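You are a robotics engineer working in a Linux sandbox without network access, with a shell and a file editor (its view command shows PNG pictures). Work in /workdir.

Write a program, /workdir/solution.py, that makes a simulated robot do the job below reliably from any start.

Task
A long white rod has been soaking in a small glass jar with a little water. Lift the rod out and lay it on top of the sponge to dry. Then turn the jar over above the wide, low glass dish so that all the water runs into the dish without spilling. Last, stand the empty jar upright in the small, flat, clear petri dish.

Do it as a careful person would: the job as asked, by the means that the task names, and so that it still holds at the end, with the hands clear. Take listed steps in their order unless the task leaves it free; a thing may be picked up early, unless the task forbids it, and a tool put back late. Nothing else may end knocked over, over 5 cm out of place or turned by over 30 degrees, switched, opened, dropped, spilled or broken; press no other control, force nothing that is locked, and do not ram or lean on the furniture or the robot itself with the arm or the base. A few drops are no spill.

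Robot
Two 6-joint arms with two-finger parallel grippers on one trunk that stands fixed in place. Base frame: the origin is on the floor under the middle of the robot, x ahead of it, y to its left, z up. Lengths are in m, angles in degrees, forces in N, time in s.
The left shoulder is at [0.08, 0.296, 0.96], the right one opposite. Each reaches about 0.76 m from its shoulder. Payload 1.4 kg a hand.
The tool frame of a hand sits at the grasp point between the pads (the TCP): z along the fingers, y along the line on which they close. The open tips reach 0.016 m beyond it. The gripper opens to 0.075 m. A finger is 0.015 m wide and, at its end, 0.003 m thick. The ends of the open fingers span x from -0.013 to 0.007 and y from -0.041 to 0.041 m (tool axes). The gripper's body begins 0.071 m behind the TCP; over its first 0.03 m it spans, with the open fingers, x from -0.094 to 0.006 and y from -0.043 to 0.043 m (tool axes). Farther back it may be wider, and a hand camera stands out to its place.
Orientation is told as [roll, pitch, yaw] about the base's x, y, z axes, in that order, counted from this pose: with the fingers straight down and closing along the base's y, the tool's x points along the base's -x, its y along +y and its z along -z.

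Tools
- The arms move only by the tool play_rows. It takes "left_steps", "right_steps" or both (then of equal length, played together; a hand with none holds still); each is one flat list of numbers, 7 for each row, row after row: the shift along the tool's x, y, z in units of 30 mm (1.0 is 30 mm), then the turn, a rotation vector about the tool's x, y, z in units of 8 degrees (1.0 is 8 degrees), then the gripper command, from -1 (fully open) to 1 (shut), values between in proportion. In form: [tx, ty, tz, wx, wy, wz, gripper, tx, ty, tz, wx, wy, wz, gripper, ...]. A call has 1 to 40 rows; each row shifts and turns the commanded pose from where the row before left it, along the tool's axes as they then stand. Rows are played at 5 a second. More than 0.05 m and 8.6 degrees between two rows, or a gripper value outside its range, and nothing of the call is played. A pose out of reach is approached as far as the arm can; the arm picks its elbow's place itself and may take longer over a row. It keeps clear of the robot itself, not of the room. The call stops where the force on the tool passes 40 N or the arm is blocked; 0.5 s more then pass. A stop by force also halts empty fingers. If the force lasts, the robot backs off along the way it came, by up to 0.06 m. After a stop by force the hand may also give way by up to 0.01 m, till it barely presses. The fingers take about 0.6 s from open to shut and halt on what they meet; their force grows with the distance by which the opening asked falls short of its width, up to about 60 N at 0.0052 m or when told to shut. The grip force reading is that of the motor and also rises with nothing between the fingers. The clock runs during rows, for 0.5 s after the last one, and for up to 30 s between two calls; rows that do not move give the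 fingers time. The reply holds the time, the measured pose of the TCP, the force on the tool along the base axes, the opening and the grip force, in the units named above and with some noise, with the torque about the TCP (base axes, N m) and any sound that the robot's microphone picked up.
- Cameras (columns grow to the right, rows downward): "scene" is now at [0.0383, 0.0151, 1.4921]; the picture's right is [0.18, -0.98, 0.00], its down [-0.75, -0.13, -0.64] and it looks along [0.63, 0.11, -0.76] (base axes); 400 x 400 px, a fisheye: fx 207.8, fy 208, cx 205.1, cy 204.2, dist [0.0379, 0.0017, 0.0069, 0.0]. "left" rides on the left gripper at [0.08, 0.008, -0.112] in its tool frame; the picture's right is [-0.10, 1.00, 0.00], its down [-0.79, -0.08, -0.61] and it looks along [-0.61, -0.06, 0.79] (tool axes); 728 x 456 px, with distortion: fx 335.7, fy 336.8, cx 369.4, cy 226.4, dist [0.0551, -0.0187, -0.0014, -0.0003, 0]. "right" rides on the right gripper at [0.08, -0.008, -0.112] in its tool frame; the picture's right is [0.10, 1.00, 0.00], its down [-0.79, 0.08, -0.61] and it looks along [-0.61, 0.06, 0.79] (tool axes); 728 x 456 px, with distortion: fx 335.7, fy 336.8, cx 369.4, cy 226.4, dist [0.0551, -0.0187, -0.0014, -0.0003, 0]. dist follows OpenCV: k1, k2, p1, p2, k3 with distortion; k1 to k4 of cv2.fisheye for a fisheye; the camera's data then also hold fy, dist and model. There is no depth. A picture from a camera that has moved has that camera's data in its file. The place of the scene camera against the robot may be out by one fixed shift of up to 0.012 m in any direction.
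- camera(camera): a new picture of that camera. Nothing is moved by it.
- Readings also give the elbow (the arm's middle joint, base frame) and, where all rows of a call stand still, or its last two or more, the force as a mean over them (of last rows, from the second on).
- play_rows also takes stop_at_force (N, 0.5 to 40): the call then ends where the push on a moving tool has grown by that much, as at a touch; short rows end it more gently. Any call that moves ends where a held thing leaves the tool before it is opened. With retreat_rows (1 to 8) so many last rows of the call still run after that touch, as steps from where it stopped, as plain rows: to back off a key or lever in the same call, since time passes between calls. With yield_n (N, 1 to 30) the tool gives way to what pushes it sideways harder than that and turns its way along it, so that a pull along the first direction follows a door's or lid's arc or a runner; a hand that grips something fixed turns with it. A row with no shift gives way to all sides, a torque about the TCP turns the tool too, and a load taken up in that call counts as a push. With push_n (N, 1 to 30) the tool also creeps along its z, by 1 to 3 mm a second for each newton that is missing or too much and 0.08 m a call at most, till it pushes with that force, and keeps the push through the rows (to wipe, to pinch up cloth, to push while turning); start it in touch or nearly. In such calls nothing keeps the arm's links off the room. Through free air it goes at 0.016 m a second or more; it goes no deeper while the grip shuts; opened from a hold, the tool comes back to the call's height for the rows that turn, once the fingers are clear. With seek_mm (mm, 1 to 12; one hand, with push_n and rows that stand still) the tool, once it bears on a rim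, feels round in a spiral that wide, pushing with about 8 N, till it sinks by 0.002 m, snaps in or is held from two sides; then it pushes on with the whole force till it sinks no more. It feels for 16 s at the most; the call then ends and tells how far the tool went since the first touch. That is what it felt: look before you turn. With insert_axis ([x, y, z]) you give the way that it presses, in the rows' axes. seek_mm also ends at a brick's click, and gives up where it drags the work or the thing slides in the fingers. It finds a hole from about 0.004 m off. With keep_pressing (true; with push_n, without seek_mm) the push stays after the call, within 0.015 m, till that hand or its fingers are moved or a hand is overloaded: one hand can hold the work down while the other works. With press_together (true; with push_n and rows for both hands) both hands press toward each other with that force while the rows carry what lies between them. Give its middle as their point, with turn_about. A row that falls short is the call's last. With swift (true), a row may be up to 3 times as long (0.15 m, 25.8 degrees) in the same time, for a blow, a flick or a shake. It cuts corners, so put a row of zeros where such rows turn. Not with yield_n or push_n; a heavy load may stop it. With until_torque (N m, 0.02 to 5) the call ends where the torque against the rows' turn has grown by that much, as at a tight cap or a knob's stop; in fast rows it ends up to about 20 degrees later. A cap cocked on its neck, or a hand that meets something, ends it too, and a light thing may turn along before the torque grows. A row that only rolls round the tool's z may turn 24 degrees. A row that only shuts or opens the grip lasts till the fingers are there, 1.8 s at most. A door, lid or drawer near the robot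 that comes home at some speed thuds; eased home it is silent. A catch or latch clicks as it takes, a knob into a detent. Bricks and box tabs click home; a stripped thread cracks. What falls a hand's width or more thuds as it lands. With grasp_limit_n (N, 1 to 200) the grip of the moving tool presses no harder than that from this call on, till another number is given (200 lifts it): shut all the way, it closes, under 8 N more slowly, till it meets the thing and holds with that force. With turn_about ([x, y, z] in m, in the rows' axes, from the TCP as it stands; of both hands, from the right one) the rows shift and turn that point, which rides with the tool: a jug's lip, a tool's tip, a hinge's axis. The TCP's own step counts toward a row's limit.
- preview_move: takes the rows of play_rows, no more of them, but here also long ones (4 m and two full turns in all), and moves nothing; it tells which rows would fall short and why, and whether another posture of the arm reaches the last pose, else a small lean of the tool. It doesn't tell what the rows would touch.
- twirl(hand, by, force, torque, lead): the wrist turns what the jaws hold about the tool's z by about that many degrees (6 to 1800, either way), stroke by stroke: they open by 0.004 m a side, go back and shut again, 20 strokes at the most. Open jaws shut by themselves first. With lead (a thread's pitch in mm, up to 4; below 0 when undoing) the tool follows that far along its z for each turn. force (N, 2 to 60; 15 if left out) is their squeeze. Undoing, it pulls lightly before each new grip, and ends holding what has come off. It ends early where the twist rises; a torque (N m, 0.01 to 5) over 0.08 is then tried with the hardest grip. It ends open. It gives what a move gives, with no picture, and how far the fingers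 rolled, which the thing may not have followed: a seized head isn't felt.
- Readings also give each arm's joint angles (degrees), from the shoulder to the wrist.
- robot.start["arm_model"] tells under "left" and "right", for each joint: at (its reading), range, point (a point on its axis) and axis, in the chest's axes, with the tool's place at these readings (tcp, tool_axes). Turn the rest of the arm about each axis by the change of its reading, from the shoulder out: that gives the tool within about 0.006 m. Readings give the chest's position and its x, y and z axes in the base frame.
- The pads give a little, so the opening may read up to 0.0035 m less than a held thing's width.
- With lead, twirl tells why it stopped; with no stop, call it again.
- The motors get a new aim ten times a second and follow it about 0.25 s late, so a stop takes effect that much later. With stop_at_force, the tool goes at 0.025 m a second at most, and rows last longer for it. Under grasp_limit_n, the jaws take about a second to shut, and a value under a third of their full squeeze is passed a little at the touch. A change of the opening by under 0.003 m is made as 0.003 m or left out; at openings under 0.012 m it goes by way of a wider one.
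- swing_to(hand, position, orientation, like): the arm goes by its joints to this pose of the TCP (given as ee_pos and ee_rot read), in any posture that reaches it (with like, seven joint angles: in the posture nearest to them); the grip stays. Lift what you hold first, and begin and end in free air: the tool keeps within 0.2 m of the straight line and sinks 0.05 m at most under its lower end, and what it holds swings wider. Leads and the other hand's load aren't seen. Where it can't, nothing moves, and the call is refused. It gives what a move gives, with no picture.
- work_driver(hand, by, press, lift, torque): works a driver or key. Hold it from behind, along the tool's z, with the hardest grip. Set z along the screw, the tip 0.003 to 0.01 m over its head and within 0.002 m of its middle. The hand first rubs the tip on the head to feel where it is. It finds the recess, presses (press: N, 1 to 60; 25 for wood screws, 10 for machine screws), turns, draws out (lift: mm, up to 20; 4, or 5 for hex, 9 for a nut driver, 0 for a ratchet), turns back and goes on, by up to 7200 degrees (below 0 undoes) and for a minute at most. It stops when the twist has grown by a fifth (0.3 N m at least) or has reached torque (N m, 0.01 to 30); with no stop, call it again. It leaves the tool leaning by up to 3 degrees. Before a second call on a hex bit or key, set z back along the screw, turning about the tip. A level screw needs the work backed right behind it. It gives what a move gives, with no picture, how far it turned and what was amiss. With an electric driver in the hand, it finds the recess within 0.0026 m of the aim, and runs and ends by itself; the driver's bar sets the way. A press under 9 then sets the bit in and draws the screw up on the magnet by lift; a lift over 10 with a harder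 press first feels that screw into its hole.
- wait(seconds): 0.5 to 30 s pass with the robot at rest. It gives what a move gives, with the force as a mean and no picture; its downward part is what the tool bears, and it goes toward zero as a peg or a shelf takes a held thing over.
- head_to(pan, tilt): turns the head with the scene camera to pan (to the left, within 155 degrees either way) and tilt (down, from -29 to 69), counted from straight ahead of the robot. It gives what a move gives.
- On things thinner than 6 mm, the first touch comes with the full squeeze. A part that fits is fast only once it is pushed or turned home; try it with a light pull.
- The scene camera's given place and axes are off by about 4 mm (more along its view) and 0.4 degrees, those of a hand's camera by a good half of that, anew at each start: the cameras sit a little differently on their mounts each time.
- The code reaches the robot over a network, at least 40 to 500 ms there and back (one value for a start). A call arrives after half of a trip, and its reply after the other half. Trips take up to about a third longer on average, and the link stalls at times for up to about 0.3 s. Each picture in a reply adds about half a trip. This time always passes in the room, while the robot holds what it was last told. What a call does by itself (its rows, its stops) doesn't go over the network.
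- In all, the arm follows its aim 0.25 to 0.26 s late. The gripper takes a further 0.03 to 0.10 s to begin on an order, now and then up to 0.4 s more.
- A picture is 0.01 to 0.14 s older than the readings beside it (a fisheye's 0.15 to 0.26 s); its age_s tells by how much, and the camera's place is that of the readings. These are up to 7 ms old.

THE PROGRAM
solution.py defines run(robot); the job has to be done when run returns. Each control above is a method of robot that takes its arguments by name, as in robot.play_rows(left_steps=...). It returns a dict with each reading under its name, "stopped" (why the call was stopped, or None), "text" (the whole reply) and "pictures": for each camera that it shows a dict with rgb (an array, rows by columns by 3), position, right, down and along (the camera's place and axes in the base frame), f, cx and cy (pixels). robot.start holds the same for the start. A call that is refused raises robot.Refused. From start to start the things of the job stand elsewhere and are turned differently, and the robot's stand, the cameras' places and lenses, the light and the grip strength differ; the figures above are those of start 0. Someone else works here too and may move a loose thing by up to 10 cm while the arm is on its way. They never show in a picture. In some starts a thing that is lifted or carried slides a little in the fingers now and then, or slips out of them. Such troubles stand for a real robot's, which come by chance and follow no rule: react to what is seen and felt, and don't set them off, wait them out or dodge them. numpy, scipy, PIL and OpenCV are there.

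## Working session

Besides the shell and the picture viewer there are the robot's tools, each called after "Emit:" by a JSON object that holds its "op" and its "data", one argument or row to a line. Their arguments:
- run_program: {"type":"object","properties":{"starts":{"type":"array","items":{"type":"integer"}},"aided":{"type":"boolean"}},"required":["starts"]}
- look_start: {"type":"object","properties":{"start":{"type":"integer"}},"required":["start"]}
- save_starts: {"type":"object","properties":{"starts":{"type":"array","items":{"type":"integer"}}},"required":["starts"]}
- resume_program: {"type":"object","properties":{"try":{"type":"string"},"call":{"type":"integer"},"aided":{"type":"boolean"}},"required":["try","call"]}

Start 0 reads:
clock: 0.0
left_ee_pos: [0.2998, 0.2457, 0.885]
left_ee_rot: [0.2, -0.3, 0.0]
left_contact_force: [-1.0, 0.0, 0.9]
left_moment: [0.03, -0.01, -0.01]
left_finger_gap: 0.075
left_finger_force: 0.1
left_joint angles: [11.0, 7.5, 0.0, 118.6, 53.5, 90.3, 11.0]
left_elbow: [0.1139, 0.2898, 1.2219]
right_ee_pos: [0.3978, -0.3007, 0.8844]
right_ee_rot: [0.4, -0.2, 0.0]
right_contact_force: [-0.3, 0.4, 0.3]
right_moment: [0.02, 0.03, 0.01]
right_finger_gap: 0.075
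right_finger_force: 0.0
right_joint angles: [-0.3, 26.8, 0.0, 93.3, 59.7, 89.6, -0.3]
right_elbow: [0.199, -0.3009, 1.196]
chest position: [-0.0001, -0.0001, 0.96]
chest axes: [[1.0, 0.0, 0.0], [0.0, 1.0, 0.0], [0.0, 0.0, 1.0]]
head pan, tilt: [10.1, 49.9]
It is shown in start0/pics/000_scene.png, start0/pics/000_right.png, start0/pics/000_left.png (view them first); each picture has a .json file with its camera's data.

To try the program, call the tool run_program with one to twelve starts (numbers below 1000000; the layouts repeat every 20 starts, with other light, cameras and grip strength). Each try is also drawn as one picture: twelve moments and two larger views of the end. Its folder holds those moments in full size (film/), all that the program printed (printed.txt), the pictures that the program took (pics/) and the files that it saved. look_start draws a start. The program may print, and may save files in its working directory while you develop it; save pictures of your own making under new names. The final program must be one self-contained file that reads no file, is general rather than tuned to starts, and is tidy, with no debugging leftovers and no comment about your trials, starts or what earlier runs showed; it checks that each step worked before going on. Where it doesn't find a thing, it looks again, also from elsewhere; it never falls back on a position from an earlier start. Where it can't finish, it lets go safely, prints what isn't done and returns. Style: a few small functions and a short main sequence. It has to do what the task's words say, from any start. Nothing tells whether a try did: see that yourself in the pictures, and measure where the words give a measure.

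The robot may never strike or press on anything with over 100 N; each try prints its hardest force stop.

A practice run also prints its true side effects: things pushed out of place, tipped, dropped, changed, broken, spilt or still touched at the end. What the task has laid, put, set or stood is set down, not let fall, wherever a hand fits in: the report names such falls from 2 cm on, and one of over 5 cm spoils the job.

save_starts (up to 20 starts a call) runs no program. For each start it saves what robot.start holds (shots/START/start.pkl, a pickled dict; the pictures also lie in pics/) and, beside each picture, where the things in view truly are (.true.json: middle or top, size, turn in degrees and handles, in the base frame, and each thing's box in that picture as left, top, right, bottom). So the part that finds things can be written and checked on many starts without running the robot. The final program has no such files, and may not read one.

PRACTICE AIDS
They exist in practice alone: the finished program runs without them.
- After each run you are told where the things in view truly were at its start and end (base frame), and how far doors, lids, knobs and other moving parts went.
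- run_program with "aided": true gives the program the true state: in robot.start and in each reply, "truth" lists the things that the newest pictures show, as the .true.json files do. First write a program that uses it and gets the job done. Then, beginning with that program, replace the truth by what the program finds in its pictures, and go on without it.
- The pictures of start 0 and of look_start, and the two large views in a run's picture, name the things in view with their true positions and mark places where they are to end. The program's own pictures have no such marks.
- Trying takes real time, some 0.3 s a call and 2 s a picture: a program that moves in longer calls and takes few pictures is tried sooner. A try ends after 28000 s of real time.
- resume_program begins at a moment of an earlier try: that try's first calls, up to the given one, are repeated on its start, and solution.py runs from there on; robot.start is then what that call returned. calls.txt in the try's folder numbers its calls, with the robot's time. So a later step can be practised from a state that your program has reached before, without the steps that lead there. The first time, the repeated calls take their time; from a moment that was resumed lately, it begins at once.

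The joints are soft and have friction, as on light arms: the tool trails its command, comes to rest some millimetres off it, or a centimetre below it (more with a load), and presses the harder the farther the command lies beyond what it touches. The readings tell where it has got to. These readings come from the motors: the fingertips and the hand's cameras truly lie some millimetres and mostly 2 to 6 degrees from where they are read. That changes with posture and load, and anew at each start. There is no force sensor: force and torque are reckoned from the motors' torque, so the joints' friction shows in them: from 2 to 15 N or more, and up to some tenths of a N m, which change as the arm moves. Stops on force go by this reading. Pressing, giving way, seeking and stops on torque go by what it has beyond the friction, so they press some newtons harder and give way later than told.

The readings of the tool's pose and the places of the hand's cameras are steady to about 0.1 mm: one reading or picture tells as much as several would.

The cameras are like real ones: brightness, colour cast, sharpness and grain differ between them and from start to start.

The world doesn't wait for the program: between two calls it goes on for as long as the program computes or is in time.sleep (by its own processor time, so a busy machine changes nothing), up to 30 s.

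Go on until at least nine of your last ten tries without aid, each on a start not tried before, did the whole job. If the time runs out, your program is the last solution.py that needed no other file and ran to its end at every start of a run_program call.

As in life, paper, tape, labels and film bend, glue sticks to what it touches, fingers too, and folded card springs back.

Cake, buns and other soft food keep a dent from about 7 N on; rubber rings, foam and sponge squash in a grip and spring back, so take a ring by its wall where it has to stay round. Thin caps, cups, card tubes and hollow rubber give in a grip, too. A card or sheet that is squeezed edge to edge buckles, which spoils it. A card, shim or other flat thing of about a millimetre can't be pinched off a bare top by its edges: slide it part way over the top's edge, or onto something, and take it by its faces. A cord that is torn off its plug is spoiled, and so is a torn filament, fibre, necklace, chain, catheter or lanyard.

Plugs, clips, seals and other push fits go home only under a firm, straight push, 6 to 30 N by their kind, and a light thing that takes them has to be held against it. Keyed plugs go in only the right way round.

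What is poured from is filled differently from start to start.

```bash
cd /workdir; ls -laR . | head -50; cat start0/pics/*.json; nproc; python3 -V; python3 -c "import cv2, scipy, numpy; print(cv2.__version__, scipy.__version__, numpy.__version__)"
```

```text
.:
total 16
drwxr-xr-x  4 agent agent 4096 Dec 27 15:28 .
drwxr-xr-x 22 root  root  4096 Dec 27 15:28 ..
drwxr-xr-x  2 agent agent 4096 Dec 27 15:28 pics
drwxr-xr-x  3 agent agent 4096 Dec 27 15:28 start0

./pics:
total 8
drwxr-xr-x 2 agent agent 4096 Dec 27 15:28 .
drwxr-xr-x 4 agent agent 4096 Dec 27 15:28 ..

./start0:
total 12
drwxr-xr-x 3 agent agent 4096 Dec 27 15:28 .
drwxr-xr-x 4 agent agent 4096 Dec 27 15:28 ..
drwxr-xr-x 2 agent agent 4096 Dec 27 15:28 pics

./start0/pics:
total 1080
drwxr-xr-x 2 agent agent   4096 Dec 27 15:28 .
drwxr-xr-x 3 agent agent   4096 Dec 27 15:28 ..
-rw-r--r-- 1 agent agent    277 Jan  1  1970 000_left.json
-rw-r--r-- 1 agent agent 432421 Jan  1  1970 000_left.png
-rw-r--r-- 1 agent agent    278 Jan  1  1970 000_right.json
-rw-r--r-- 1 agent agent 421891 Jan  1  1970 000_right.png
-rw-r--r-- 1 agent agent    270 Jan  1  1970 000_scene.json
-rw-r--r-- 1 agent agent 224580 Jan  1  1970 000_scene.png
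{"position": [0.2203, 0.2522, 0.995], "right": [0.0994, 0.9951, 0.0049], "down": [0.785, -0.0814, 0.6141], "along": [0.6114, -0.0572, -0.7892], "f": 335.7, "cx": 369.4, "cy": 226.4, "fy": 336.8, "dist": [0.0551, -0.0187, -0.0014, -0.0003, 0], "model": "radial", "age_s": 0.045}{"position": [0.3174, -0.3098, 0.9956], "right": [-0.0961, 0.9953, 0.0079], "down": [0.7862, 0.071, 0.6138], "along": [0.6105, 0.0652, -0.7893], "f": 335.7, "cx": 369.4, "cy": 226.4, "fy": 336.8, "dist": [0.0551, -0.0187, -0.0014, -0.0003, 0], "model": "radial", "age_s": 0.037}{"position": [0.0383, 0.0151, 1.4921], "right": [0.1758, -0.9844, 0.0], "down": [-0.7529, -0.1345, -0.6442], "along": [0.6342, 0.1133, -0.7648], "f": 207.8, "cx": 205.1, "cy": 204.2, "fy": 208.0, "dist": [0.0379, 0.0017, 0.0069, 0.0], "model": "fisheye", "age_s": 0.215}2
Python 3.13.15
4.12.0 1.16.1 2.3.5
```

View /workdir/start0/pics/000_scene.png

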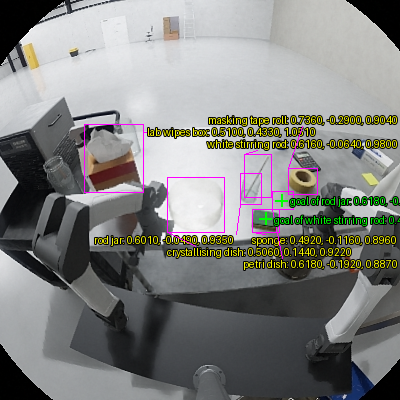

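View /workdir/start0/pics/000_right.png

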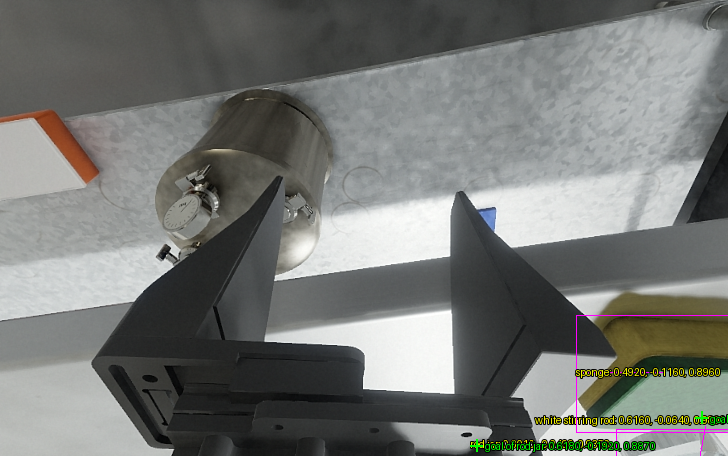

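View /workdir/start0/pics/000_left.png

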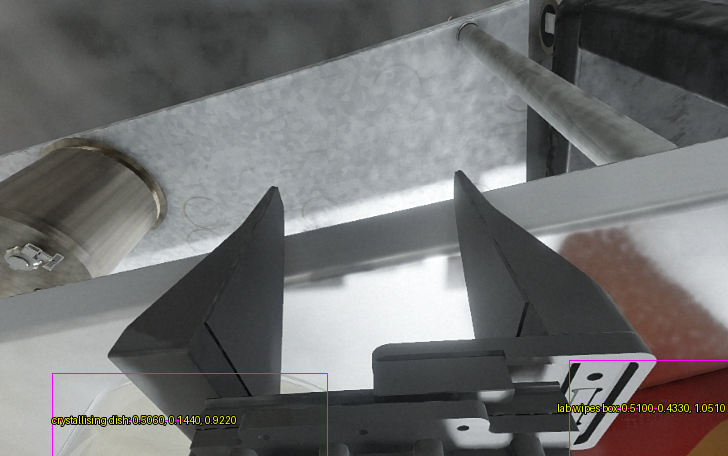

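Emit:
{"op": "save_starts", "data": {
  "starts": [0,1,2,3,4,5,6,7,8,9,10,11,12,13,14,15,16,17,18,19]
}}

```text
shots/0: start.pkl, pics/000_scene.true.json, pics/000_right.true.json, pics/000_left.true.json
shots/1: start.pkl, pics/000_scene.true.json, pics/000_right.true.json, pics/000_left.true.json
shots/2: start.pkl, pics/000_scene.true.json, pics/000_right.true.json, pics/000_left.true.json
shots/3: start.pkl, pics/000_scene.true.json, pics/000_right.true.json, pics/000_left.true.json
shots/4: start.pkl, pics/000_scene.true.json, pics/000_right.true.json, pics/000_left.true.json
shots/5: start.pkl, pics/000_scene.true.json, pics/000_right.true.json, pics/000_left.true.json
shots/6: start.pkl, pics/000_scene.true.json, pics/000_right.true.json, pics/000_left.true.json
shots/7: start.pkl, pics/000_scene.true.json, pics/000_right.true.json, pics/000_left.true.json
shots/8: start.pkl, pics/000_scene.true.json, pics/000_right.true.json, pics/000_left.true.json
shots/9: start.pkl, pics/000_scene.true.json, pics/000_right.true.json, pics/000_left.true.json
shots/10: start.pkl, pics/000_scene.true.json, pics/000_right.true.json, pics/000_left.true.json
shots/11: start.pkl, pics/000_scene.true.json, pics/000_right.true.json, pics/000_left.true.json
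shots/12: start.pkl, pics/000_scene.true.json, pics/000_right.true.json, pics/000_left.true.json
shots/13: start.pkl, pics/000_scene.true.json, pics/000_right.true.json, pics/000_left.true.json
shots/14: start.pkl, pics/000_scene.true.json, pics/000_right.true.json, pics/000_left.true.json
shots/15: start.pkl, pics/000_scene.true.json, pics/000_right.true.json, pics/000_left.true.json
shots/16: start.pkl, pics/000_scene.true.json, pics/000_right.true.json, pics/000_left.true.json
shots/17: start.pkl, pics/000_scene.true.json, pics/000_right.true.json, pics/000_left.true.json
shots/18: start.pkl, pics/000_scene.true.json, pics/000_right.true.json, pics/000_left.true.json
shots/19: start.pkl, pics/000_scene.true.json, pics/000_right.true.json, pics/000_left.true.json
```

```bash
cd /workdir; ls -R shots/0; cat shots/0/pics/000_scene.true.json; python3 -c "
import pickle
d=pickle.load(open('shots/0/start.pkl','rb'))
for k,v in d.items():
    if k=='pictures':
        for c,p in v.items(): print(c,{a:(b if a!='rgb' else b.shape) for a,b in p.items()})
    else: print(k,repr(v))
"
```

```text
shots/0:
pics
start.pkl

shots/0/pics:
000_left.json
000_left.png
000_left.true.json
000_right.json
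000_right.png
000_right.true.json
000_scene.json
000_scene.png
000_scene.true.json
{"time_s": 0.0, "things": [{"name": "white stirring rod", "centre": [0.616, -0.064, 0.98], "size": [0.008, 0.008, 0.2], "yaw": -45.0, "tilt": 26, "foot_top_z": [0.888, 1.071], "box": [244, 154, 271, 197]}, {"name": "sponge", "centre": [0.492, -0.116, 0.896], "corners": [[0.523, -0.072, 0.883], [0.464, -0.07, 0.883], [0.461, -0.16, 0.897], [0.521, -0.162, 0.883]], "top_z": 0.912, "box": [252, 209, 279, 232]}, {"name": "rod jar", "centre": [0.601, -0.049, 0.935], "size": [0.066, 0.066, 0.11], "yaw": -45.0, "tilt": 0, "foot_top_z": [0.88, 0.99], "box": [240, 173, 261, 204]}, {"name": "crystallising dish", "centre": [0.506, 0.144, 0.922], "size": [0.2, 0.2, 0.085], "yaw": 50.0, "tilt": 0, "foot_top_z": [0.88, 0.965], "box": [167, 177, 224, 232]}, {"name": "petri dish", "centre": [0.618, -0.192, 0.887], "size": [0.088, 0.088, 0.014], "yaw": 109.0, "tilt": 0, "foot_top_z": [0.88, 0.894], "box": [272, 191, 293, 209]}, {"name": "lab wipes box", "centre": [0.51, 0.433, 1.051], "size": [0.173, 0.12, 0.343], "yaw": -56.0, "tilt": 0, "foot_top_z": [0.88, 1.223], "box": [84, 124, 143, 192]}, {"name": "masking tape roll", "centre": [0.736, -0.29, 0.904], "size": [0.12, 0.12, 0.048], "yaw": -45.0, "tilt": 0, "foot_top_z": [0.88, 0.928], "box": [288, 168, 317, 194]}]}stopped None
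text 'clock: 0.0\nleft_ee_pos: [0.2998, 0.2457, 0.885]\nleft_ee_rot: [0.2, -0.3, 0.0]\nleft_contact_force: [-1.0, 0.0, 0.9]\nleft_moment: [0.03, -0.01, -0.01]\nleft_finger_gap: 0.075\nleft_finger_force: 0.1\nleft_joint angles: [11.0, 7.5, 0.0, 118.6, 53.5, 90.3, 11.0]\nleft_elbow: [0.1139, 0.2898, 1.2219]\nright_ee_pos: [0.3978, -0.3007, 0.8844]\nright_ee_rot: [0.4, -0.2, 0.0]\nright_contact_force: [-0.3, 0.4, 0.3]\nright_moment: [0.02, 0.03, 0.01]\nright_finger_gap: 0.075\nright_finger_force: 0.0\nright_joint angles: [-0.3, 26.8, 0.0, 93.3, 59.7, 89.6, -0.3]\nright_elbow: [0.199, -0.3009, 1.196]\nchest position: [-0.0001, -0.0001, 0.96]\nchest axes: [[1.0, 0.0, 0.0], [0.0, 1.0, 0.0], [0.0, 0.0, 1.0]]\nhead pan, tilt: [10.1, 49.9]'
clock 0.0
left_ee_pos [0.2998, 0.2457, 0.885]
left_ee_rot [0.2, -0.3, 0.0]
left_contact_force [-1.0, 0.0, 0.9]
left_moment [0.03, -0.01, -0.01]
left_finger_gap 0.075
left_finger_force 0.1
left_joint angles [11.0, 7.5, 0.0, 118.6, 53.5, 90.3, 11.0]
left_elbow [0.1139, 0.2898, 1.2219]
right_ee_pos [0.3978, -0.3007, 0.8844]
right_ee_rot [0.4, -0.2, 0.0]
right_contact_force [-0.3, 0.4, 0.3]
right_moment [0.02, 0.03, 0.01]
right_finger_gap 0.075
right_finger_force 0.0
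right_joint angles [-0.3, 26.8, 0.0, 93.3, 59.7, 89.6, -0.3]
right_elbow [0.199, -0.3009, 1.196]
chest position [-0.0001, -0.0001, 0.96]
chest axes [[1.0, 0.0, 0.0], [0.0, 1.0, 0.0], [0.0, 0.0, 1.0]]
head pan, tilt [10.1, 49.9]
scene {'position': array([0.0383, 0.0151, 1.4921]), 'right': array([ 0.1758, -0.9844,  0.    ]), 'down': array([-0.7529, -0.1345, -0.6442]), 'along': array([ 0.6342,  0.1133, -0.7648]), 'f': 207.8, 'cx': 205.1, 'cy': 204.2, 'fy': 208.0, 'dist': array([0.0379, 0.0017, 0.0069, 0.    ]), 'model': 'fisheye', 'age_s': 0.215, 'rgb': (400, 400, 3)}
right {'position': array([ 0.3174, -0.3098,  0.9956]), 'right': array([-0.0961,  0.9953,  0.0079]), 'down': array([0.7862, 0.071 , 0.6138]), 'along': array([ 0.6105,  0.0652, -0.7893]), 'f': 335.7, 'cx': 369.4, 'cy': 226.4, 'fy': 336.8, 'dist': array([ 0.0551, -0.0187, -0.0014, -0.0003,  0.    ]), 'model': 'radial', 'age_s': 0.037, 'rgb': (456, 728, 3)}
left {'position': array([0.2203, 0.2522, 0.995 ]), 'right': array([0.0994, 0.9951, 0.0049]), 'down': array([ 0.785 , -0.0814,  0.6141]), 'along': array([ 0.6114, -0.0572, -0.7892]), 'f': 335.7, 'cx': 369.4, 'cy': 226.4, 'fy': 336.8, 'dist': array([ 0.0551, -0.0187, -0.0014, -0.0003,  0.    ]), 'model': 'radial', 'age_s': 0.045, 'rgb': (456, 728, 3)}
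arm_model {'left': {'at': [11.0, 7.55, 0.0, 118.65, 53.52, 90.29, 10.97], 'range': [[-148.0, 173.0], [-88.0, 118.0], [0.0, 0.0], [2.0, 175.0], [-88.0, 88.0], [2.0, 178.0], [-118.0, 118.0]], 'point': [[0.06, 0.3, -0.0409], [0.0796, 0.2962, 0.0], [0.0796, 0.2962, 0.0], [0.1137, 0.2895, 0.2617], [0.3425, 0.245, 0.1654], [0.3817, 0.2374, 0.0916], [0.3431, 0.2451, 0.0561]], 'axis': [[0.0, 0.0, -1.0], [0.1909, 0.9816, 0.0], [0.0, 0.0, 0.0], [0.1909, 0.9816, 0.0], [0.1909, 0.9816, 0.0], [0.9816, -0.1909, 0.0049], [-0.0057, -0.0041, 1.0]], 'slides': [False, False, False, False, False, False, False], 'tcp': [0.2998, 0.2457, -0.0751], 'tool_axes': [[-1.0, 0.0005, -0.0057], [0.0005, 1.0, 0.0041], [0.0057, 0.0041, -1.0]]}, 'right': {'at': [-0.31, 26.75, 0.0, 93.3, 59.72, 89.57, -0.3], 'range': [[-148.0, 173.0], [-88.0, 118.0], [0.0, 0.0], [2.0, 175.0], [-88.0, 88.0], [2.0, 178.0], [-118.0, 118.0]], 'point': [[0.06, -0.3, -0.0409], [0.08, -0.3001, 0.0], [0.08, -0.3001, 0.0], [0.1988, -0.3007, 0.2357], [0.4409, -0.302, 0.165], [0.4807, -0.3022, 0.0911], [0.4414, -0.3018, 0.0557]], 'axis': [[0.0, 0.0, 1.0], [0.0053, 1.0, 0.0], [0.0, 0.0, 0.0], [0.0053, 1.0, 0.0], [0.0053, 1.0, 0.0], [-1.0, 0.0053, -0.0039], [0.0039, 0.0075, -1.0]], 'slides': [False, False, False, False, False, False, False], 'tcp': [0.3979, -0.3008, -0.0755], 'tool_axes': [[-1.0, 0.0001, -0.0039], [0.0001, 1.0, 0.0075], [0.0039, 0.0075, -1.0]]}}
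```

```bash
cd /workdir; python3 -c "
import pickle,json,numpy as np
from PIL import Image
ims=[]
for s in range(20):
    d=pickle.load(open(f'shots/{s}/start.pkl','rb'))
    t=json.load(open(f'shots/{s}/pics/000_scene.true.json'))
    p=d['pictures']['scene']
    print(s,d['left_ee_pos'],d['right_ee_pos'],d['left_ee_rot'],d['right_ee_rot'],d['head pan, tilt'],p['position'],p['f'],p['rgb'].shape,d['chest position'])
    for x in t['things']:
        print('    ',x['name'],x['centre'],x.get('size'),x.get('yaw'),x.get('tilt'),x.get('foot_top_z'),x.get('top_z'),x.get('corners',''))
    ims.append(p['rgb'])
for k in range(5):
    r=[np.array(Image.fromarray(i).resize((800,800),Image.LANCZOS)) for i in ims[4*k:4*k+4]]
    Image.fromarray(np.vstack([np.hstack(r[:2]),np.hstack(r[2:])])).save(f'm{k}.png')
"
```

```text
0 [0.2998, 0.2457, 0.885] [0.3978, -0.3007, 0.8844] [0.2, -0.3, 0.0] [0.4, -0.2, 0.0] [10.1, 49.9] [0.0383 0.0151 1.4921] 207.8 (400, 400, 3) [-0.0001, -0.0001, 0.96]
     white stirring rod [0.616, -0.064, 0.98] [0.008, 0.008, 0.2] -45.0 26 [0.888, 1.071] None 
     sponge [0.492, -0.116, 0.896] None None None None 0.912 [[0.523, -0.072, 0.883], [0.464, -0.07, 0.883], [0.461, -0.16, 0.897], [0.521, -0.162, 0.883]]
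     rod jar [0.601, -0.049, 0.935] [0.066, 0.066, 0.11] -45.0 0 [0.88, 0.99] None 
     crystallising dish [0.506, 0.144, 0.922] [0.2, 0.2, 0.085] 50.0 0 [0.88, 0.965] None 
     petri dish [0.618, -0.192, 0.887] [0.088, 0.088, 0.014] 109.0 0 [0.88, 0.894] None 
     lab wipes box [0.51, 0.433, 1.051] [0.173, 0.12, 0.343] -56.0 0 [0.88, 1.223] None 
     masking tape roll [0.736, -0.29, 0.904] [0.12, 0.12, 0.048] -45.0 0 [0.88, 0.928] None 
1 [0.3038, 0.3001, 0.8907] [0.3982, -0.301, 0.8845] [0.4, 0.4, -0.6] [0.3, -0.3, 0.0] [19.1, 50.7] [0.0341 0.0277 1.4909] 207.8 (400, 400, 3) [0.0001, -0.0, 0.9598]
     white stirring rod [0.651, -0.029, 0.98] [0.008, 0.008, 0.2] -45.0 26 [0.888, 1.071] None 
     sponge [0.513, 0.01, 0.896] None None None None 0.912 [[0.563, 0.03, 0.883], [0.514, 0.064, 0.897], [0.463, -0.01, 0.909], [0.513, -0.044, 0.883]]
     rod jar [0.636, -0.014, 0.935] [0.066, 0.066, 0.11] -45.0 0 [0.88, 0.99] None 
     crystallising dish [0.59, 0.185, 0.922] [0.2, 0.2, 0.085] -127.0 0 [0.88, 0.965] None 
     petri dish [0.652, -0.175, 0.887] [0.088, 0.088, 0.014] -57.0 0 [0.88, 0.894] None 
     lab wipes box [0.545, 0.468, 1.051] [0.173, 0.12, 0.343] -56.0 0 [0.88, 1.223] None 
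     masking tape roll [0.771, -0.255, 0.904] [0.12, 0.12, 0.048] -45.0 0 [0.88, 0.928] None 
2 [0.3045, 0.3003, 0.8857] [0.3975, -0.2972, 0.8843] [0.6, 0.1, -0.4] [0.4, -0.1, 0.6] [13.1, 31.0] [0.0527 0.023  1.5231] 207.8 (400, 400, 3) [0.0001, 0.0001, 0.9601]
     white stirring rod [0.651, -0.029, 0.98] [0.008, 0.008, 0.2] -45.0 26 [0.888, 1.071] None 
     sponge [0.583, -0.146, 0.896] None None None None 0.912 [[0.637, -0.155, 0.897], [0.571, -0.094, 0.909], [0.53, -0.138, 0.883], [0.596, -0.199, 0.883]]
     rod jar [0.636, -0.014, 0.935] [0.066, 0.066, 0.11] -45.0 0 [0.88, 0.99] None 
     crystallising dish [0.583, 0.156, 0.922] [0.2, 0.2, 0.085] -42.0 0 [0.88, 0.965] None 
     petri dish [0.728, -0.108, 0.887] [0.088, 0.088, 0.014] 132.0 0 [0.88, 0.894] None 
     lab wipes box [0.545, 0.468, 1.051] [0.173, 0.12, 0.343] -56.0 0 [0.88, 1.223] None 
     masking tape roll [0.771, -0.255, 0.904] [0.12, 0.12, 0.048] -45.0 0 [0.88, 0.928] None 
3 [0.3081, 0.3014, 0.8851] [0.3976, -0.2988, 0.8845] [0.5, -0.7, -0.2] [0.4, -0.1, 0.3] [-20.3, 60.9] [ 0.0215 -0.0251  1.4769] 207.8 (400, 400, 3) [-0.0, 0.0001, 0.9602]
     white stirring rod [0.686, 0.007, 0.98] [0.008, 0.008, 0.2] -45.0 26 [0.888, 1.071] None 
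     sponge [0.584, -0.048, 0.896] None None None None 0.912 [[0.583, 0.006, 0.883], [0.534, -0.028, 0.897], [0.585, -0.102, 0.909], [0.634, -0.068, 0.897]]
     rod jar [0.672, 0.021, 0.935] [0.066, 0.066, 0.11] -45.0 0 [0.88, 0.99] None 
     crystallising dish [0.658, 0.223, 0.922] [0.2, 0.2, 0.085] 50.0 0 [0.88, 0.965] None 
     petri dish [0.627, -0.176, 0.887] [0.088, 0.088, 0.014] 38.0 0 [0.88, 0.894] None 
     lab wipes box [0.581, 0.504, 1.051] [0.173, 0.12, 0.343] -56.0 0 [0.88, 1.223] None 
     masking tape roll [0.806, -0.22, 0.904] [0.12, 0.12, 0.048] -45.0 0 [0.88, 0.928] None 
4 [0.3055, 0.2998, 0.8846] [0.3966, -0.3005, 0.8845] [0.2, 0.0, -0.6] [-0.3, 0.1, 0.4] [-8.5, 44.5] [ 0.0442 -0.0135  1.5005] 207.8 (400, 400, 3) [-0.0001, -0.0001, 0.9599]
     white stirring rod [0.651, -0.029, 0.98] [0.008, 0.008, 0.2] -45.0 26 [0.888, 1.071] None 
     sponge [0.501, 0.001, 0.896] None None None None 0.912 [[0.535, 0.043, 0.897], [0.45, 0.016, 0.909], [0.467, -0.041, 0.883], [0.553, -0.015, 0.883]]
     rod jar [0.636, -0.014, 0.935] [0.066, 0.066, 0.11] -45.0 0 [0.88, 0.99] None 
     crystallising dish [0.596, 0.185, 0.922] [0.2, 0.2, 0.085] 30.0 0 [0.88, 0.965] None 
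     petri dish [0.553, -0.177, 0.887] [0.088, 0.088, 0.014] 48.0 0 [0.88, 0.894] None 
     lab wipes box [0.545, 0.468, 1.051] [0.173, 0.12, 0.343] -56.0 0 [0.88, 1.223] None 
     masking tape roll [0.771, -0.255, 0.904] [0.12, 0.12, 0.048] -45.0 0 [0.88, 0.928] None 
5 [0.307, 0.2983, 0.8841] [0.3973, -0.3002, 0.8838] [-0.4, -0.5, -0.4] [0.4, -0.1, 0.1] [9.1, 49.5] [0.039  0.0136 1.4928] 207.8 (400, 400, 3) [-0.0001, -0.0, 0.9601]
     white stirring rod [0.651, -0.029, 0.98] [0.008, 0.008, 0.2] -45.0 26 [0.888, 1.071] None 
     sponge [0.515, -0.084, 0.896] None None None None 0.912 [[0.543, -0.038, 0.897], [0.462, -0.077, 0.909], [0.488, -0.131, 0.883], [0.569, -0.091, 0.883]]
     rod jar [0.636, -0.014, 0.935] [0.066, 0.066, 0.11] -45.0 0 [0.88, 0.99] None 
     crystallising dish [0.602, 0.195, 0.922] [0.2, 0.2, 0.085] -37.0 0 [0.88, 0.965] None 
     petri dish [0.632, -0.16, 0.887] [0.088, 0.088, 0.014] -132.0 0 [0.88, 0.894] None 
     lab wipes box [0.545, 0.468, 1.051] [0.173, 0.12, 0.343] -56.0 0 [0.88, 1.223] None 
     masking tape roll [0.771, -0.255, 0.904] [0.12, 0.12, 0.048] -45.0 0 [0.88, 0.928] None 
6 [0.3085, 0.2998, 0.8849] [0.3988, -0.2981, 0.8843] [0.1, -0.7, -0.3] [0.4, -0.3, 0.3] [-18.7, 58.8] [ 0.0249 -0.0241  1.4797] 207.8 (400, 400, 3) [-0.0001, 0.0001, 0.9599]
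     white stirring rod [0.651, -0.099, 0.98] [0.008, 0.008, 0.2] -45.0 26 [0.888, 1.071] None 
     sponge [0.503, -0.075, 0.896] None None None None 0.912 [[0.554, -0.057, 0.883], [0.507, -0.021, 0.897], [0.453, -0.093, 0.909], [0.5, -0.129, 0.883]]
     rod jar [0.636, -0.085, 0.935] [0.066, 0.066, 0.11] -45.0 0 [0.88, 0.99] None 
     crystallising dish [0.562, 0.109, 0.922] [0.2, 0.2, 0.085] -45.0 0 [0.88, 0.965] None 
     petri dish [0.549, -0.258, 0.887] [0.088, 0.088, 0.014] 30.0 0 [0.88, 0.894] None 
     lab wipes box [0.545, 0.398, 1.051] [0.173, 0.12, 0.343] -56.0 0 [0.88, 1.223] None 
     masking tape roll [0.771, -0.326, 0.904] [0.12, 0.12, 0.048] -45.0 0 [0.88, 0.928] None 
     grey spray bottle [0.607, 0.573, 1.035] [0.101, 0.086, 0.309] -55.0 0 [0.88, 1.189] None 
7 [0.3042, 0.3, 0.8871] [0.3974, -0.3027, 0.8843] [0.4, 0.4, -0.4] [-0.4, -0.1, 0.1] [11.4, 53.3] [0.0341 0.0162 1.4872] 207.8 (400, 400, 3) [-0.0001, -0.0, 0.96]
     white stirring rod [0.651, -0.029, 0.98] [0.008, 0.008, 0.2] -45.0 26 [0.888, 1.071] None 
     sponge [0.532, -0.124, 0.896] None None None None 0.912 [[0.581, -0.102, 0.883], [0.53, -0.071, 0.883], [0.483, -0.146, 0.897], [0.533, -0.178, 0.883]]
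     rod jar [0.636, -0.014, 0.935] [0.066, 0.066, 0.11] -45.0 0 [0.88, 0.99] None 
     crystallising dish [0.562, 0.18, 0.922] [0.2, 0.2, 0.085] -45.0 0 [0.88, 0.965] None 
     petri dish [0.674, -0.172, 0.887] [0.088, 0.088, 0.014] 118.0 0 [0.88, 0.894] None 
     lab wipes box [0.545, 0.468, 1.051] [0.173, 0.12, 0.343] -56.0 0 [0.88, 1.223] None 
     masking tape roll [0.771, -0.255, 0.904] [0.12, 0.12, 0.048] -45.0 0 [0.88, 0.928] None 
8 [0.3058, 0.3, 0.8856] [0.3984, -0.2983, 0.885] [-0.5, -0.1, 0.0] [0.4, -0.4, 0.4] [-2.0, 55.4] [ 0.0332 -0.0027  1.4842] 207.8 (400, 400, 3) [0.0, 0.0, 0.9599]
     white stirring rod [0.686, -0.064, 0.98] [0.008, 0.008, 0.2] -45.0 26 [0.888, 1.071] None 
     sponge [0.576, -0.098, 0.896] None None None None 0.912 [[0.595, -0.047, 0.897], [0.522, -0.099, 0.909], [0.556, -0.148, 0.883], [0.629, -0.096, 0.883]]
     rod jar [0.672, -0.049, 0.935] [0.066, 0.066, 0.11] -45.0 0 [0.88, 0.99] None 
     crystallising dish [0.63, 0.125, 0.922] [0.2, 0.2, 0.085] 48.0 0 [0.88, 0.965] None 
     petri dish [0.634, -0.247, 0.887] [0.088, 0.088, 0.014] -110.0 0 [0.88, 0.894] None 
     lab wipes box [0.581, 0.433, 1.051] [0.173, 0.12, 0.343] -56.0 0 [0.88, 1.223] None 
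     masking tape roll [0.806, -0.29, 0.904] [0.12, 0.12, 0.048] -45.0 0 [0.88, 0.928] None 
9 [0.3077, 0.2995, 0.8847] [0.3957, -0.2987, 0.8843] [-0.2, -0.6, -0.1] [0.4, 0.3, 0.3] [-4.6, 42.6] [ 0.0466 -0.0075  1.5035] 207.8 (400, 400, 3) [0.0, 0.0, 0.96]
     white stirring rod [0.651, -0.029, 0.98] [0.008, 0.008, 0.2] -45.0 26 [0.888, 1.071] None 
     sponge [0.499, -0.022, 0.896] None None None None 0.912 [[0.496, 0.032, 0.897], [0.448, -0.004, 0.883], [0.501, -0.076, 0.883], [0.549, -0.04, 0.883]]
     rod jar [0.636, -0.014, 0.935] [0.066, 0.066, 0.11] -45.0 0 [0.88, 0.99] None 
     crystallising dish [0.562, 0.18, 0.922] [0.2, 0.2, 0.085] -45.0 0 [0.88, 0.965] None 
     petri dish [0.552, -0.19, 0.887] [0.088, 0.088, 0.014] 123.0 0 [0.88, 0.894] None 
     lab wipes box [0.545, 0.468, 1.051] [0.173, 0.12, 0.343] -56.0 0 [0.88, 1.223] None 
     masking tape roll [0.771, -0.255, 0.904] [0.12, 0.12, 0.048] -45.0 0 [0.88, 0.928] None 
10 [0.3059, 0.3024, 0.8848] [0.3967, -0.3006, 0.8844] [0.3, -0.1, 0.1] [0.4, 0.1, 0.0] [25.6, 64.9] [0.0139 0.0286 1.4721] 207.8 (400, 400, 3) [-0.0002, 0.0002, 0.96]
     white stirring rod [0.651, -0.029, 0.98] [0.008, 0.008, 0.2] -45.0 26 [0.888, 1.071] None 
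     sponge [0.479, 0.039, 0.896] None None None None 0.912 [[0.476, 0.093, 0.897], [0.428, 0.056, 0.883], [0.482, -0.015, 0.883], [0.53, 0.021, 0.883]]
     rod jar [0.636, -0.014, 0.935] [0.066, 0.066, 0.11] -45.0 0 [0.88, 0.99] None 
     crystallising dish [0.605, 0.185, 0.922] [0.2, 0.2, 0.085] 124.0 0 [0.88, 0.965] None 
     petri dish [0.566, -0.086, 0.887] [0.088, 0.088, 0.014] 60.0 0 [0.88, 0.894] None 
     lab wipes box [0.545, 0.468, 1.051] [0.173, 0.12, 0.343] -56.0 0 [0.88, 1.223] None 
     masking tape roll [0.771, -0.255, 0.904] [0.12, 0.12, 0.048] -45.0 0 [0.88, 0.928] None 
11 [0.3068, 0.3022, 0.885] [0.3974, -0.3007, 0.8842] [0.4, -0.4, 0.0] [0.5, -0.1, -0.1] [-0.9, 47.5] [ 4.2100e-02 -1.4000e-03  1.4958e+00] 207.8 (400, 400, 3) [-0.0002, -0.0, 0.96]
     white stirring rod [0.651, -0.029, 0.98] [0.008, 0.008, 0.2] -45.0 26 [0.888, 1.071] None 
     sponge [0.483, -0.002, 0.896] None None None None 0.912 [[0.48, 0.052, 0.897], [0.432, 0.015, 0.883], [0.486, -0.056, 0.883], [0.534, -0.02, 0.883]]
     rod jar [0.636, -0.014, 0.935] [0.066, 0.066, 0.11] -45.0 0 [0.88, 0.99] None 
     crystallising dish [0.592, 0.175, 0.922] [0.2, 0.2, 0.085] -39.0 0 [0.88, 0.965] None 
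     petri dish [0.589, -0.235, 0.887] [0.088, 0.088, 0.014] 117.0 0 [0.88, 0.894] None 
     lab wipes box [0.545, 0.468, 1.051] [0.173, 0.12, 0.343] -56.0 0 [0.88, 1.223] None 
     masking tape roll [0.771, -0.255, 0.904] [0.12, 0.12, 0.048] -45.0 0 [0.88, 0.928] None 
12 [0.3055, 0.3005, 0.8844] [0.3974, -0.3027, 0.8843] [-0.3, 0.0, 0.0] [-0.4, -0.1, 0.0] [-7.1, 41.7] [ 0.047  -0.0116  1.5051] 207.8 (400, 400, 3) [0.0, 0.0001, 0.96]
     white stirring rod [0.651, -0.029, 0.98] [0.008, 0.008, 0.2] -45.0 26 [0.888, 1.071] None 
     sponge [0.515, -0.071, 0.896] None None None None 0.912 [[0.537, -0.022, 0.883], [0.478, -0.032, 0.883], [0.493, -0.121, 0.897], [0.553, -0.11, 0.883]]
     rod jar [0.636, -0.014, 0.935] [0.066, 0.066, 0.11] -45.0 0 [0.88, 0.99] None 
     crystallising dish [0.562, 0.18, 0.922] [0.2, 0.2, 0.085] -45.0 0 [0.88, 0.965] None 
     petri dish [0.591, -0.236, 0.887] [0.088, 0.088, 0.014] 128.0 0 [0.88, 0.894] None 
     lab wipes box [0.545, 0.468, 1.051] [0.173, 0.12, 0.343] -56.0 0 [0.88, 1.223] None 
     masking tape roll [0.771, -0.255, 0.904] [0.12, 0.12, 0.048] -45.0 0 [0.88, 0.928] None 
13 [0.3026, 0.2459, 0.8866] [0.3988, -0.3015, 0.8843] [0.3, -1.1, 0.1] [0.4, -0.4, 0.0] [0.1, 37.8] [5.0900e-02 2.0000e-04 1.5115e+00] 207.8 (400, 400, 3) [0.0, -0.0001, 0.9602]
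     white stirring rod [0.616, -0.064, 0.98] [0.008, 0.008, 0.2] -45.0 26 [0.888, 1.071] None 
     sponge [0.474, -0.082, 0.896] None None None None 0.912 [[0.494, -0.032, 0.883], [0.435, -0.044, 0.883], [0.454, -0.132, 0.897], [0.512, -0.12, 0.883]]
     rod jar [0.601, -0.049, 0.935] [0.066, 0.066, 0.11] -45.0 0 [0.88, 0.99] None 
     crystallising dish [0.5, 0.161, 0.922] [0.2, 0.2, 0.085] 141.0 0 [0.88, 0.965] None 
     petri dish [0.605, -0.195, 0.887] [0.088, 0.088, 0.014] 139.0 0 [0.88, 0.894] None 
     lab wipes box [0.51, 0.433, 1.051] [0.173, 0.12, 0.343] -56.0 0 [0.88, 1.223] None 
     masking tape roll [0.736, -0.29, 0.904] [0.12, 0.12, 0.048] -45.0 0 [0.88, 0.928] None 
14 [0.3063, 0.2976, 0.8854] [0.3991, -0.2998, 0.8847] [-0.4, -0.2, -0.6] [-0.4, -0.5, 0.5] [24.2, 62.5] [0.0177 0.0286 1.475 ] 207.8 (400, 400, 3) [0.0001, -0.0, 0.96]
     white stirring rod [0.651, -0.029, 0.98] [0.008, 0.008, 0.2] -45.0 26 [0.888, 1.071] None 
     sponge [0.501, 0.026, 0.896] None None None None 0.912 [[0.546, 0.057, 0.883], [0.49, 0.079, 0.897], [0.457, -0.005, 0.909], [0.513, -0.027, 0.883]]
     rod jar [0.636, -0.014, 0.935] [0.066, 0.066, 0.11] -45.0 0 [0.88, 0.99] None 
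     crystallising dish [0.593, 0.185, 0.922] [0.2, 0.2, 0.085] 134.0 0 [0.88, 0.965] None 
     petri dish [0.555, -0.17, 0.887] [0.088, 0.088, 0.014] 35.0 0 [0.88, 0.894] None 
     lab wipes box [0.545, 0.468, 1.051] [0.173, 0.12, 0.343] -56.0 0 [0.88, 1.223] None 
     masking tape roll [0.771, -0.255, 0.904] [0.12, 0.12, 0.048] -45.0 0 [0.88, 0.928] None 
15 [0.3066, 0.3019, 0.8842] [0.3993, -0.298, 0.8842] [0.2, -0.2, -0.1] [0.4, -0.5, 0.5] [-8.8, 57.9] [ 0.0291 -0.0117  1.4808] 207.8 (400, 400, 3) [0.0001, 0.0, 0.9601]
     white stirring rod [0.616, 0.007, 0.98] [0.008, 0.008, 0.2] -45.0 26 [0.888, 1.071] None 
     sponge [0.453, 0.075, 0.896] None None None None 0.912 [[0.462, 0.128, 0.883], [0.407, 0.104, 0.897], [0.443, 0.022, 0.909], [0.498, 0.046, 0.883]]
     rod jar [0.601, 0.021, 0.935] [0.066, 0.066, 0.11] -45.0 0 [0.88, 0.99] None 
     crystallising dish [0.562, 0.2, 0.922] [0.2, 0.2, 0.085] 132.0 0 [0.88, 0.965] None 
     petri dish [0.531, -0.111, 0.887] [0.088, 0.088, 0.014] -46.0 0 [0.88, 0.894] None 
     lab wipes box [0.51, 0.504, 1.051] [0.173, 0.12, 0.343] -56.0 0 [0.88, 1.223] None 
     masking tape roll [0.736, -0.22, 0.904] [0.12, 0.12, 0.048] -45.0 0 [0.88, 0.928] None 
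     yellow spray bottle [0.679, -0.607, 1.06] [0.101, 0.086, 0.359] -10.0 0 [0.88, 1.239] None 
16 [0.3065, 0.3, 0.8852] [0.3975, -0.3007, 0.8848] [0.4, -0.2, -0.5] [0.4, -0.2, 0.0] [11.1, 28.1] [0.055  0.0198 1.5284] 207.8 (400, 400, 3) [-0.0001, -0.0, 0.96]
     white stirring rod [0.651, -0.099, 0.98] [0.008, 0.008, 0.2] -45.0 26 [0.888, 1.071] None 
     sponge [0.52, -0.113, 0.896] None None None None 0.912 [[0.525, -0.059, 0.909], [0.472, -0.089, 0.883], [0.516, -0.167, 0.883], [0.568, -0.138, 0.897]]
     rod jar [0.636, -0.085, 0.935] [0.066, 0.066, 0.11] -45.0 0 [0.88, 0.99] None 
     crystallising dish [0.586, 0.086, 0.922] [0.2, 0.2, 0.085] 141.0 0 [0.88, 0.965] None 
     petri dish [0.552, -0.296, 0.887] [0.088, 0.088, 0.014] -39.0 0 [0.88, 0.894] None 
     lab wipes box [0.545, 0.398, 1.051] [0.173, 0.12, 0.343] -56.0 0 [0.88, 1.223] None 
     masking tape roll [0.771, -0.326, 0.904] [0.12, 0.12, 0.048] -45.0 0 [0.88, 0.928] None 
     grey spray bottle [0.607, 0.573, 1.035] [0.101, 0.086, 0.309] -55.0 0 [0.88, 1.189] None 
17 [0.3052, 0.3004, 0.8848] [0.3975, -0.3006, 0.8842] [0.4, 0.1, -0.5] [0.4, -0.1, -0.1] [-3.4, 65.1] [ 0.02   -0.0038  1.4719] 207.8 (400, 400, 3) [-0.0001, -0.0001, 0.9599]
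     white stirring rod [0.651, 0.042, 0.98] [0.008, 0.008, 0.2] -45.0 26 [0.888, 1.071] None 
     sponge [0.535, -0.008, 0.896] None None None None 0.912 [[0.57, 0.033, 0.883], [0.484, 0.009, 0.883], [0.5, -0.049, 0.883], [0.586, -0.025, 0.897]]
     rod jar [0.636, 0.057, 0.935] [0.066, 0.066, 0.11] -45.0 0 [0.88, 0.99] None 
     crystallising dish [0.562, 0.251, 0.922] [0.2, 0.2, 0.085] -45.0 0 [0.88, 0.965] None 
     petri dish [0.574, -0.164, 0.887] [0.088, 0.088, 0.014] 51.0 0 [0.88, 0.894] None 
     lab wipes box [0.545, 0.539, 1.051] [0.173, 0.12, 0.343] -56.0 0 [0.88, 1.223] None 
     masking tape roll [0.771, -0.184, 0.904] [0.12, 0.12, 0.048] -45.0 0 [0.88, 0.928] None 
     yellow spray bottle [0.715, -0.571, 1.06] [0.101, 0.086, 0.359] -10.0 0 [0.88, 1.239] None 
18 [0.3021, 0.3013, 0.8932] [0.3978, -0.2997, 0.8842] [0.4, 0.8, -0.2] [0.3, -0.1, 0.2] [7.7, 38.6] [0.0494 0.013  1.5102] 207.8 (400, 400, 3) [0.0001, 0.0, 0.9599]
     white stirring rod [0.651, -0.029, 0.98] [0.008, 0.008, 0.2] -45.0 26 [0.888, 1.071] None 
     sponge [0.514, 0.015, 0.896] None None None None 0.912 [[0.543, 0.06, 0.883], [0.461, 0.024, 0.909], [0.485, -0.031, 0.883], [0.567, 0.005, 0.883]]
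     rod jar [0.636, -0.014, 0.935] [0.066, 0.066, 0.11] -45.0 0 [0.88, 0.99] None 
     crystallising dish [0.595, 0.19, 0.922] [0.2, 0.2, 0.085] 137.0 0 [0.88, 0.965] None 
     petri dish [0.561, -0.171, 0.887] [0.088, 0.088, 0.014] 51.0 0 [0.88, 0.894] None 
     lab wipes box [0.545, 0.468, 1.051] [0.173, 0.12, 0.343] -56.0 0 [0.88, 1.223] None 
     masking tape roll [0.771, -0.255, 0.904] [0.12, 0.12, 0.048] -45.0 0 [0.88, 0.928] None 
19 [0.3005, 0.2459, 0.8848] [0.3971, -0.3023, 0.8841] [0.2, -0.5, 0.0] [-0.3, -0.1, 0.0] [18.6, 40.8] [0.0435 0.0302 1.5064] 207.8 (400, 400, 3) [0.0001, 0.0, 0.9601]
     white stirring rod [0.616, -0.064, 0.98] [0.008, 0.008, 0.2] -45.0 26 [0.888, 1.071] None 
     sponge [0.453, -0.042, 0.896] None None None None 0.912 [[0.507, -0.046, 0.883], [0.437, 0.01, 0.897], [0.4, -0.037, 0.883], [0.47, -0.093, 0.883]]
     rod jar [0.601, -0.049, 0.935] [0.066, 0.066, 0.11] -45.0 0 [0.88, 0.99] None 
     crystallising dish [0.552, 0.122, 0.922] [0.2, 0.2, 0.085] 51.0 0 [0.88, 0.965] None 
     petri dish [0.534, -0.19, 0.887] [0.088, 0.088, 0.014] -135.0 0 [0.88, 0.894] None 
     lab wipes box [0.51, 0.433, 1.051] [0.173, 0.12, 0.343] -56.0 0 [0.88, 1.223] None 
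     masking tape roll [0.736, -0.29, 0.904] [0.12, 0.12, 0.048] -45.0 0 [0.88, 0.928] None 
```

View /workdir/m0.png

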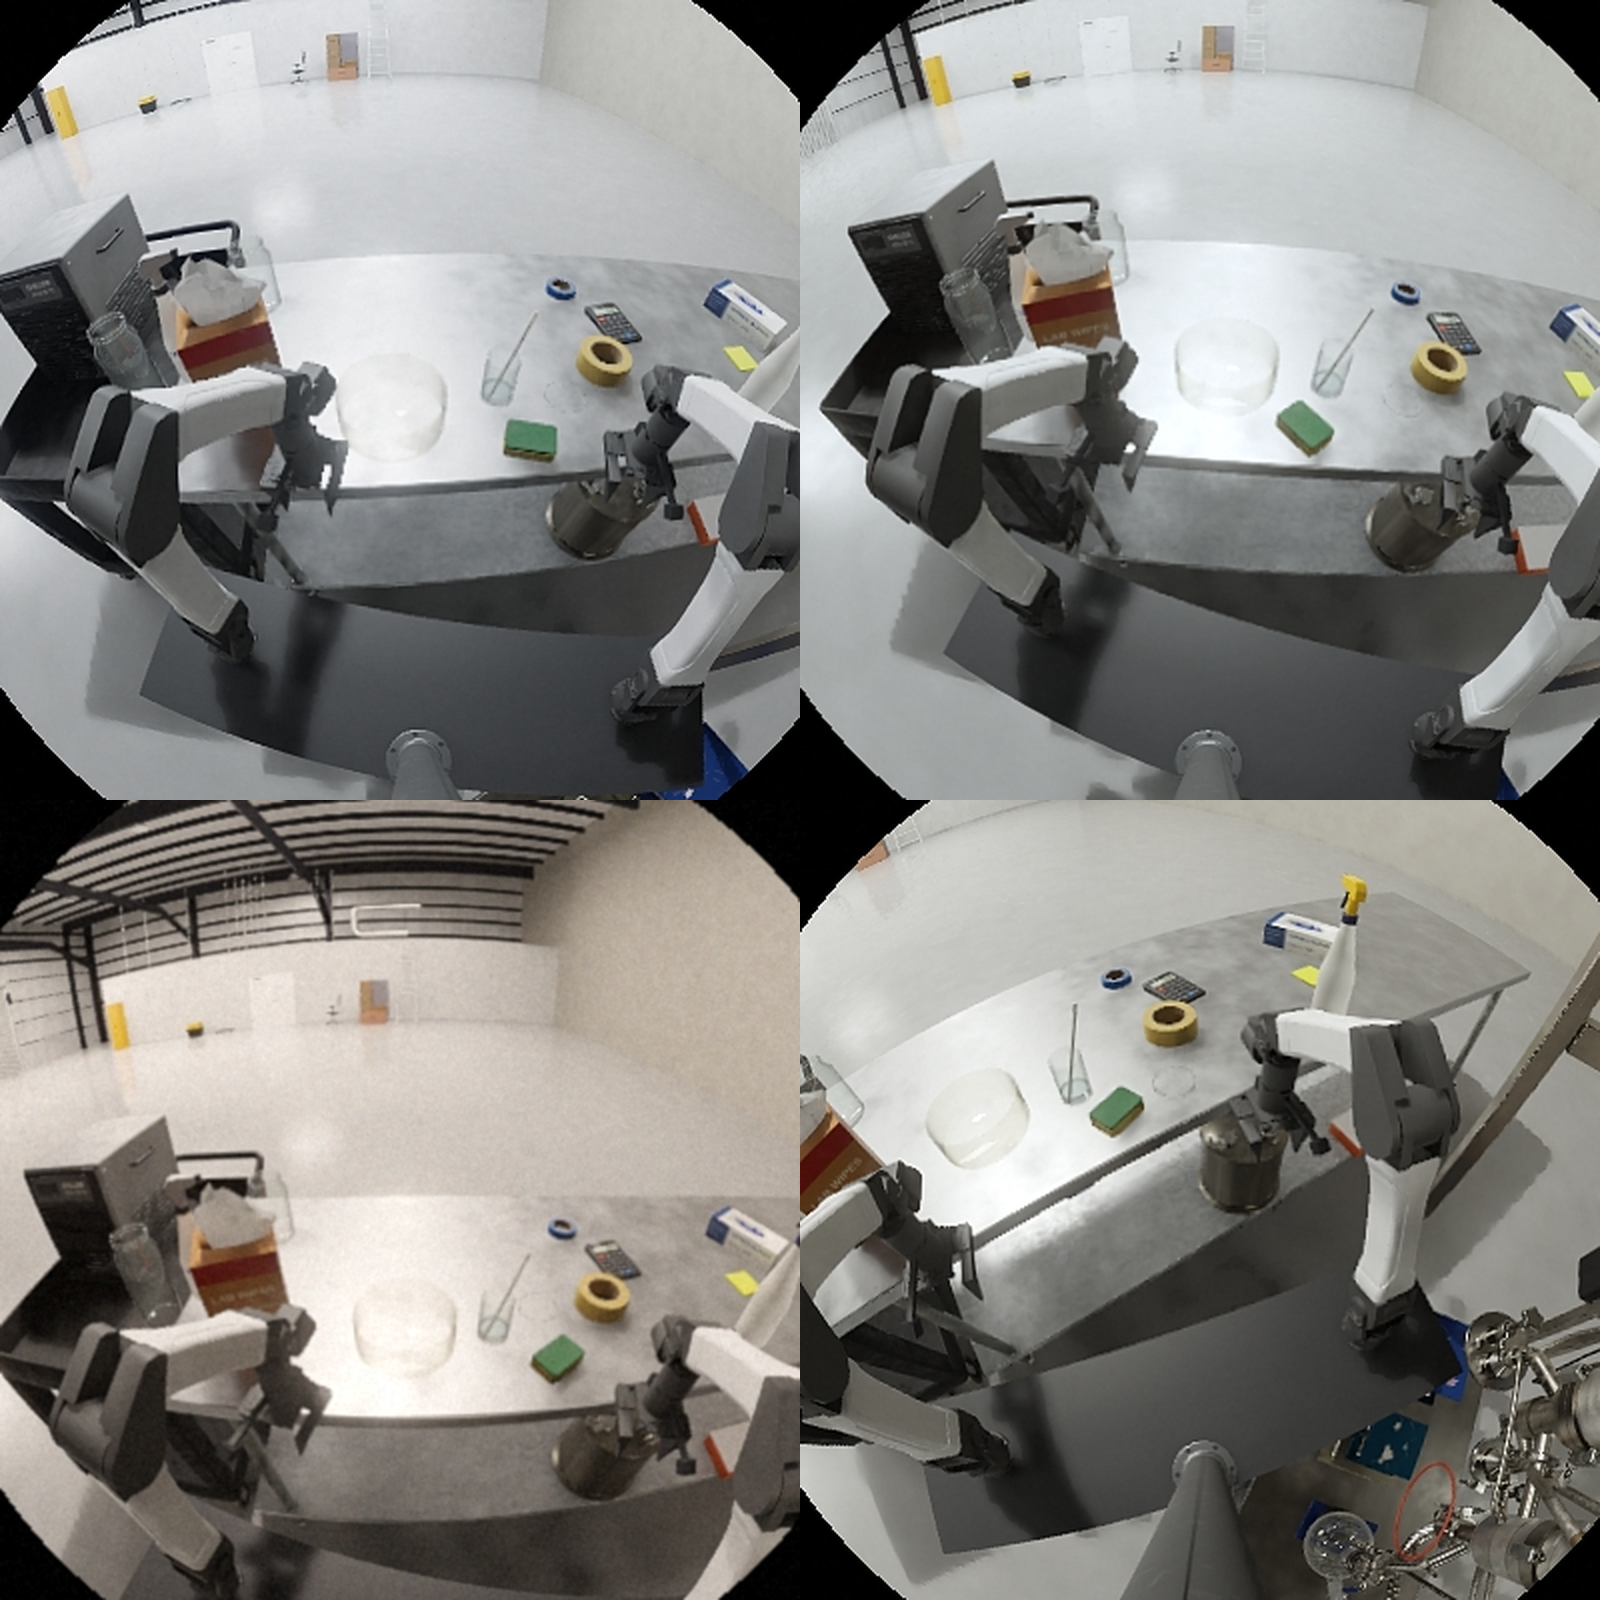

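Emit:
{"op": "look_start", "data": {
  "start": 1
}}

```text
clock: 0.0
left_ee_pos: [0.3038, 0.3001, 0.8907]
left_ee_rot: [0.4, 0.4, -0.6]
left_contact_force: [0.2, -0.7, 0.2]
left_moment: [0.01, 0.01, -0.05]
left_finger_gap: 0.0749
left_finger_force: 0.0
left_joint angles: [0.3, 7.4, 0.0, 117.5, 55.4, 90.4, -0.4]
left_elbow: [0.114, 0.3001, 1.222]
right_ee_pos: [0.3982, -0.301, 0.8845]
right_ee_rot: [0.3, -0.3, 0.0]
right_contact_force: [-0.8, -0.6, 0.6]
right_moment: [-0.02, -0.03, -0.04]
right_finger_gap: 0.0749
right_finger_force: 0.1
right_joint angles: [-0.3, 26.8, 0.0, 93.3, 59.7, 89.7, -0.3]
right_elbow: [0.1991, -0.301, 1.1961]
chest position: [0.0001, -0.0, 0.9598]
chest axes: [[1.0, 0.0, 0.0], [0.0, 1.0, 0.0], [0.0, 0.0, 1.0]]
head pan, tilt: [19.1, 50.7]
pictures: runs/002_start1/pics/000_scene.png, runs/002_start1/pics/000_right.png, runs/002_start1/pics/000_left.png
```

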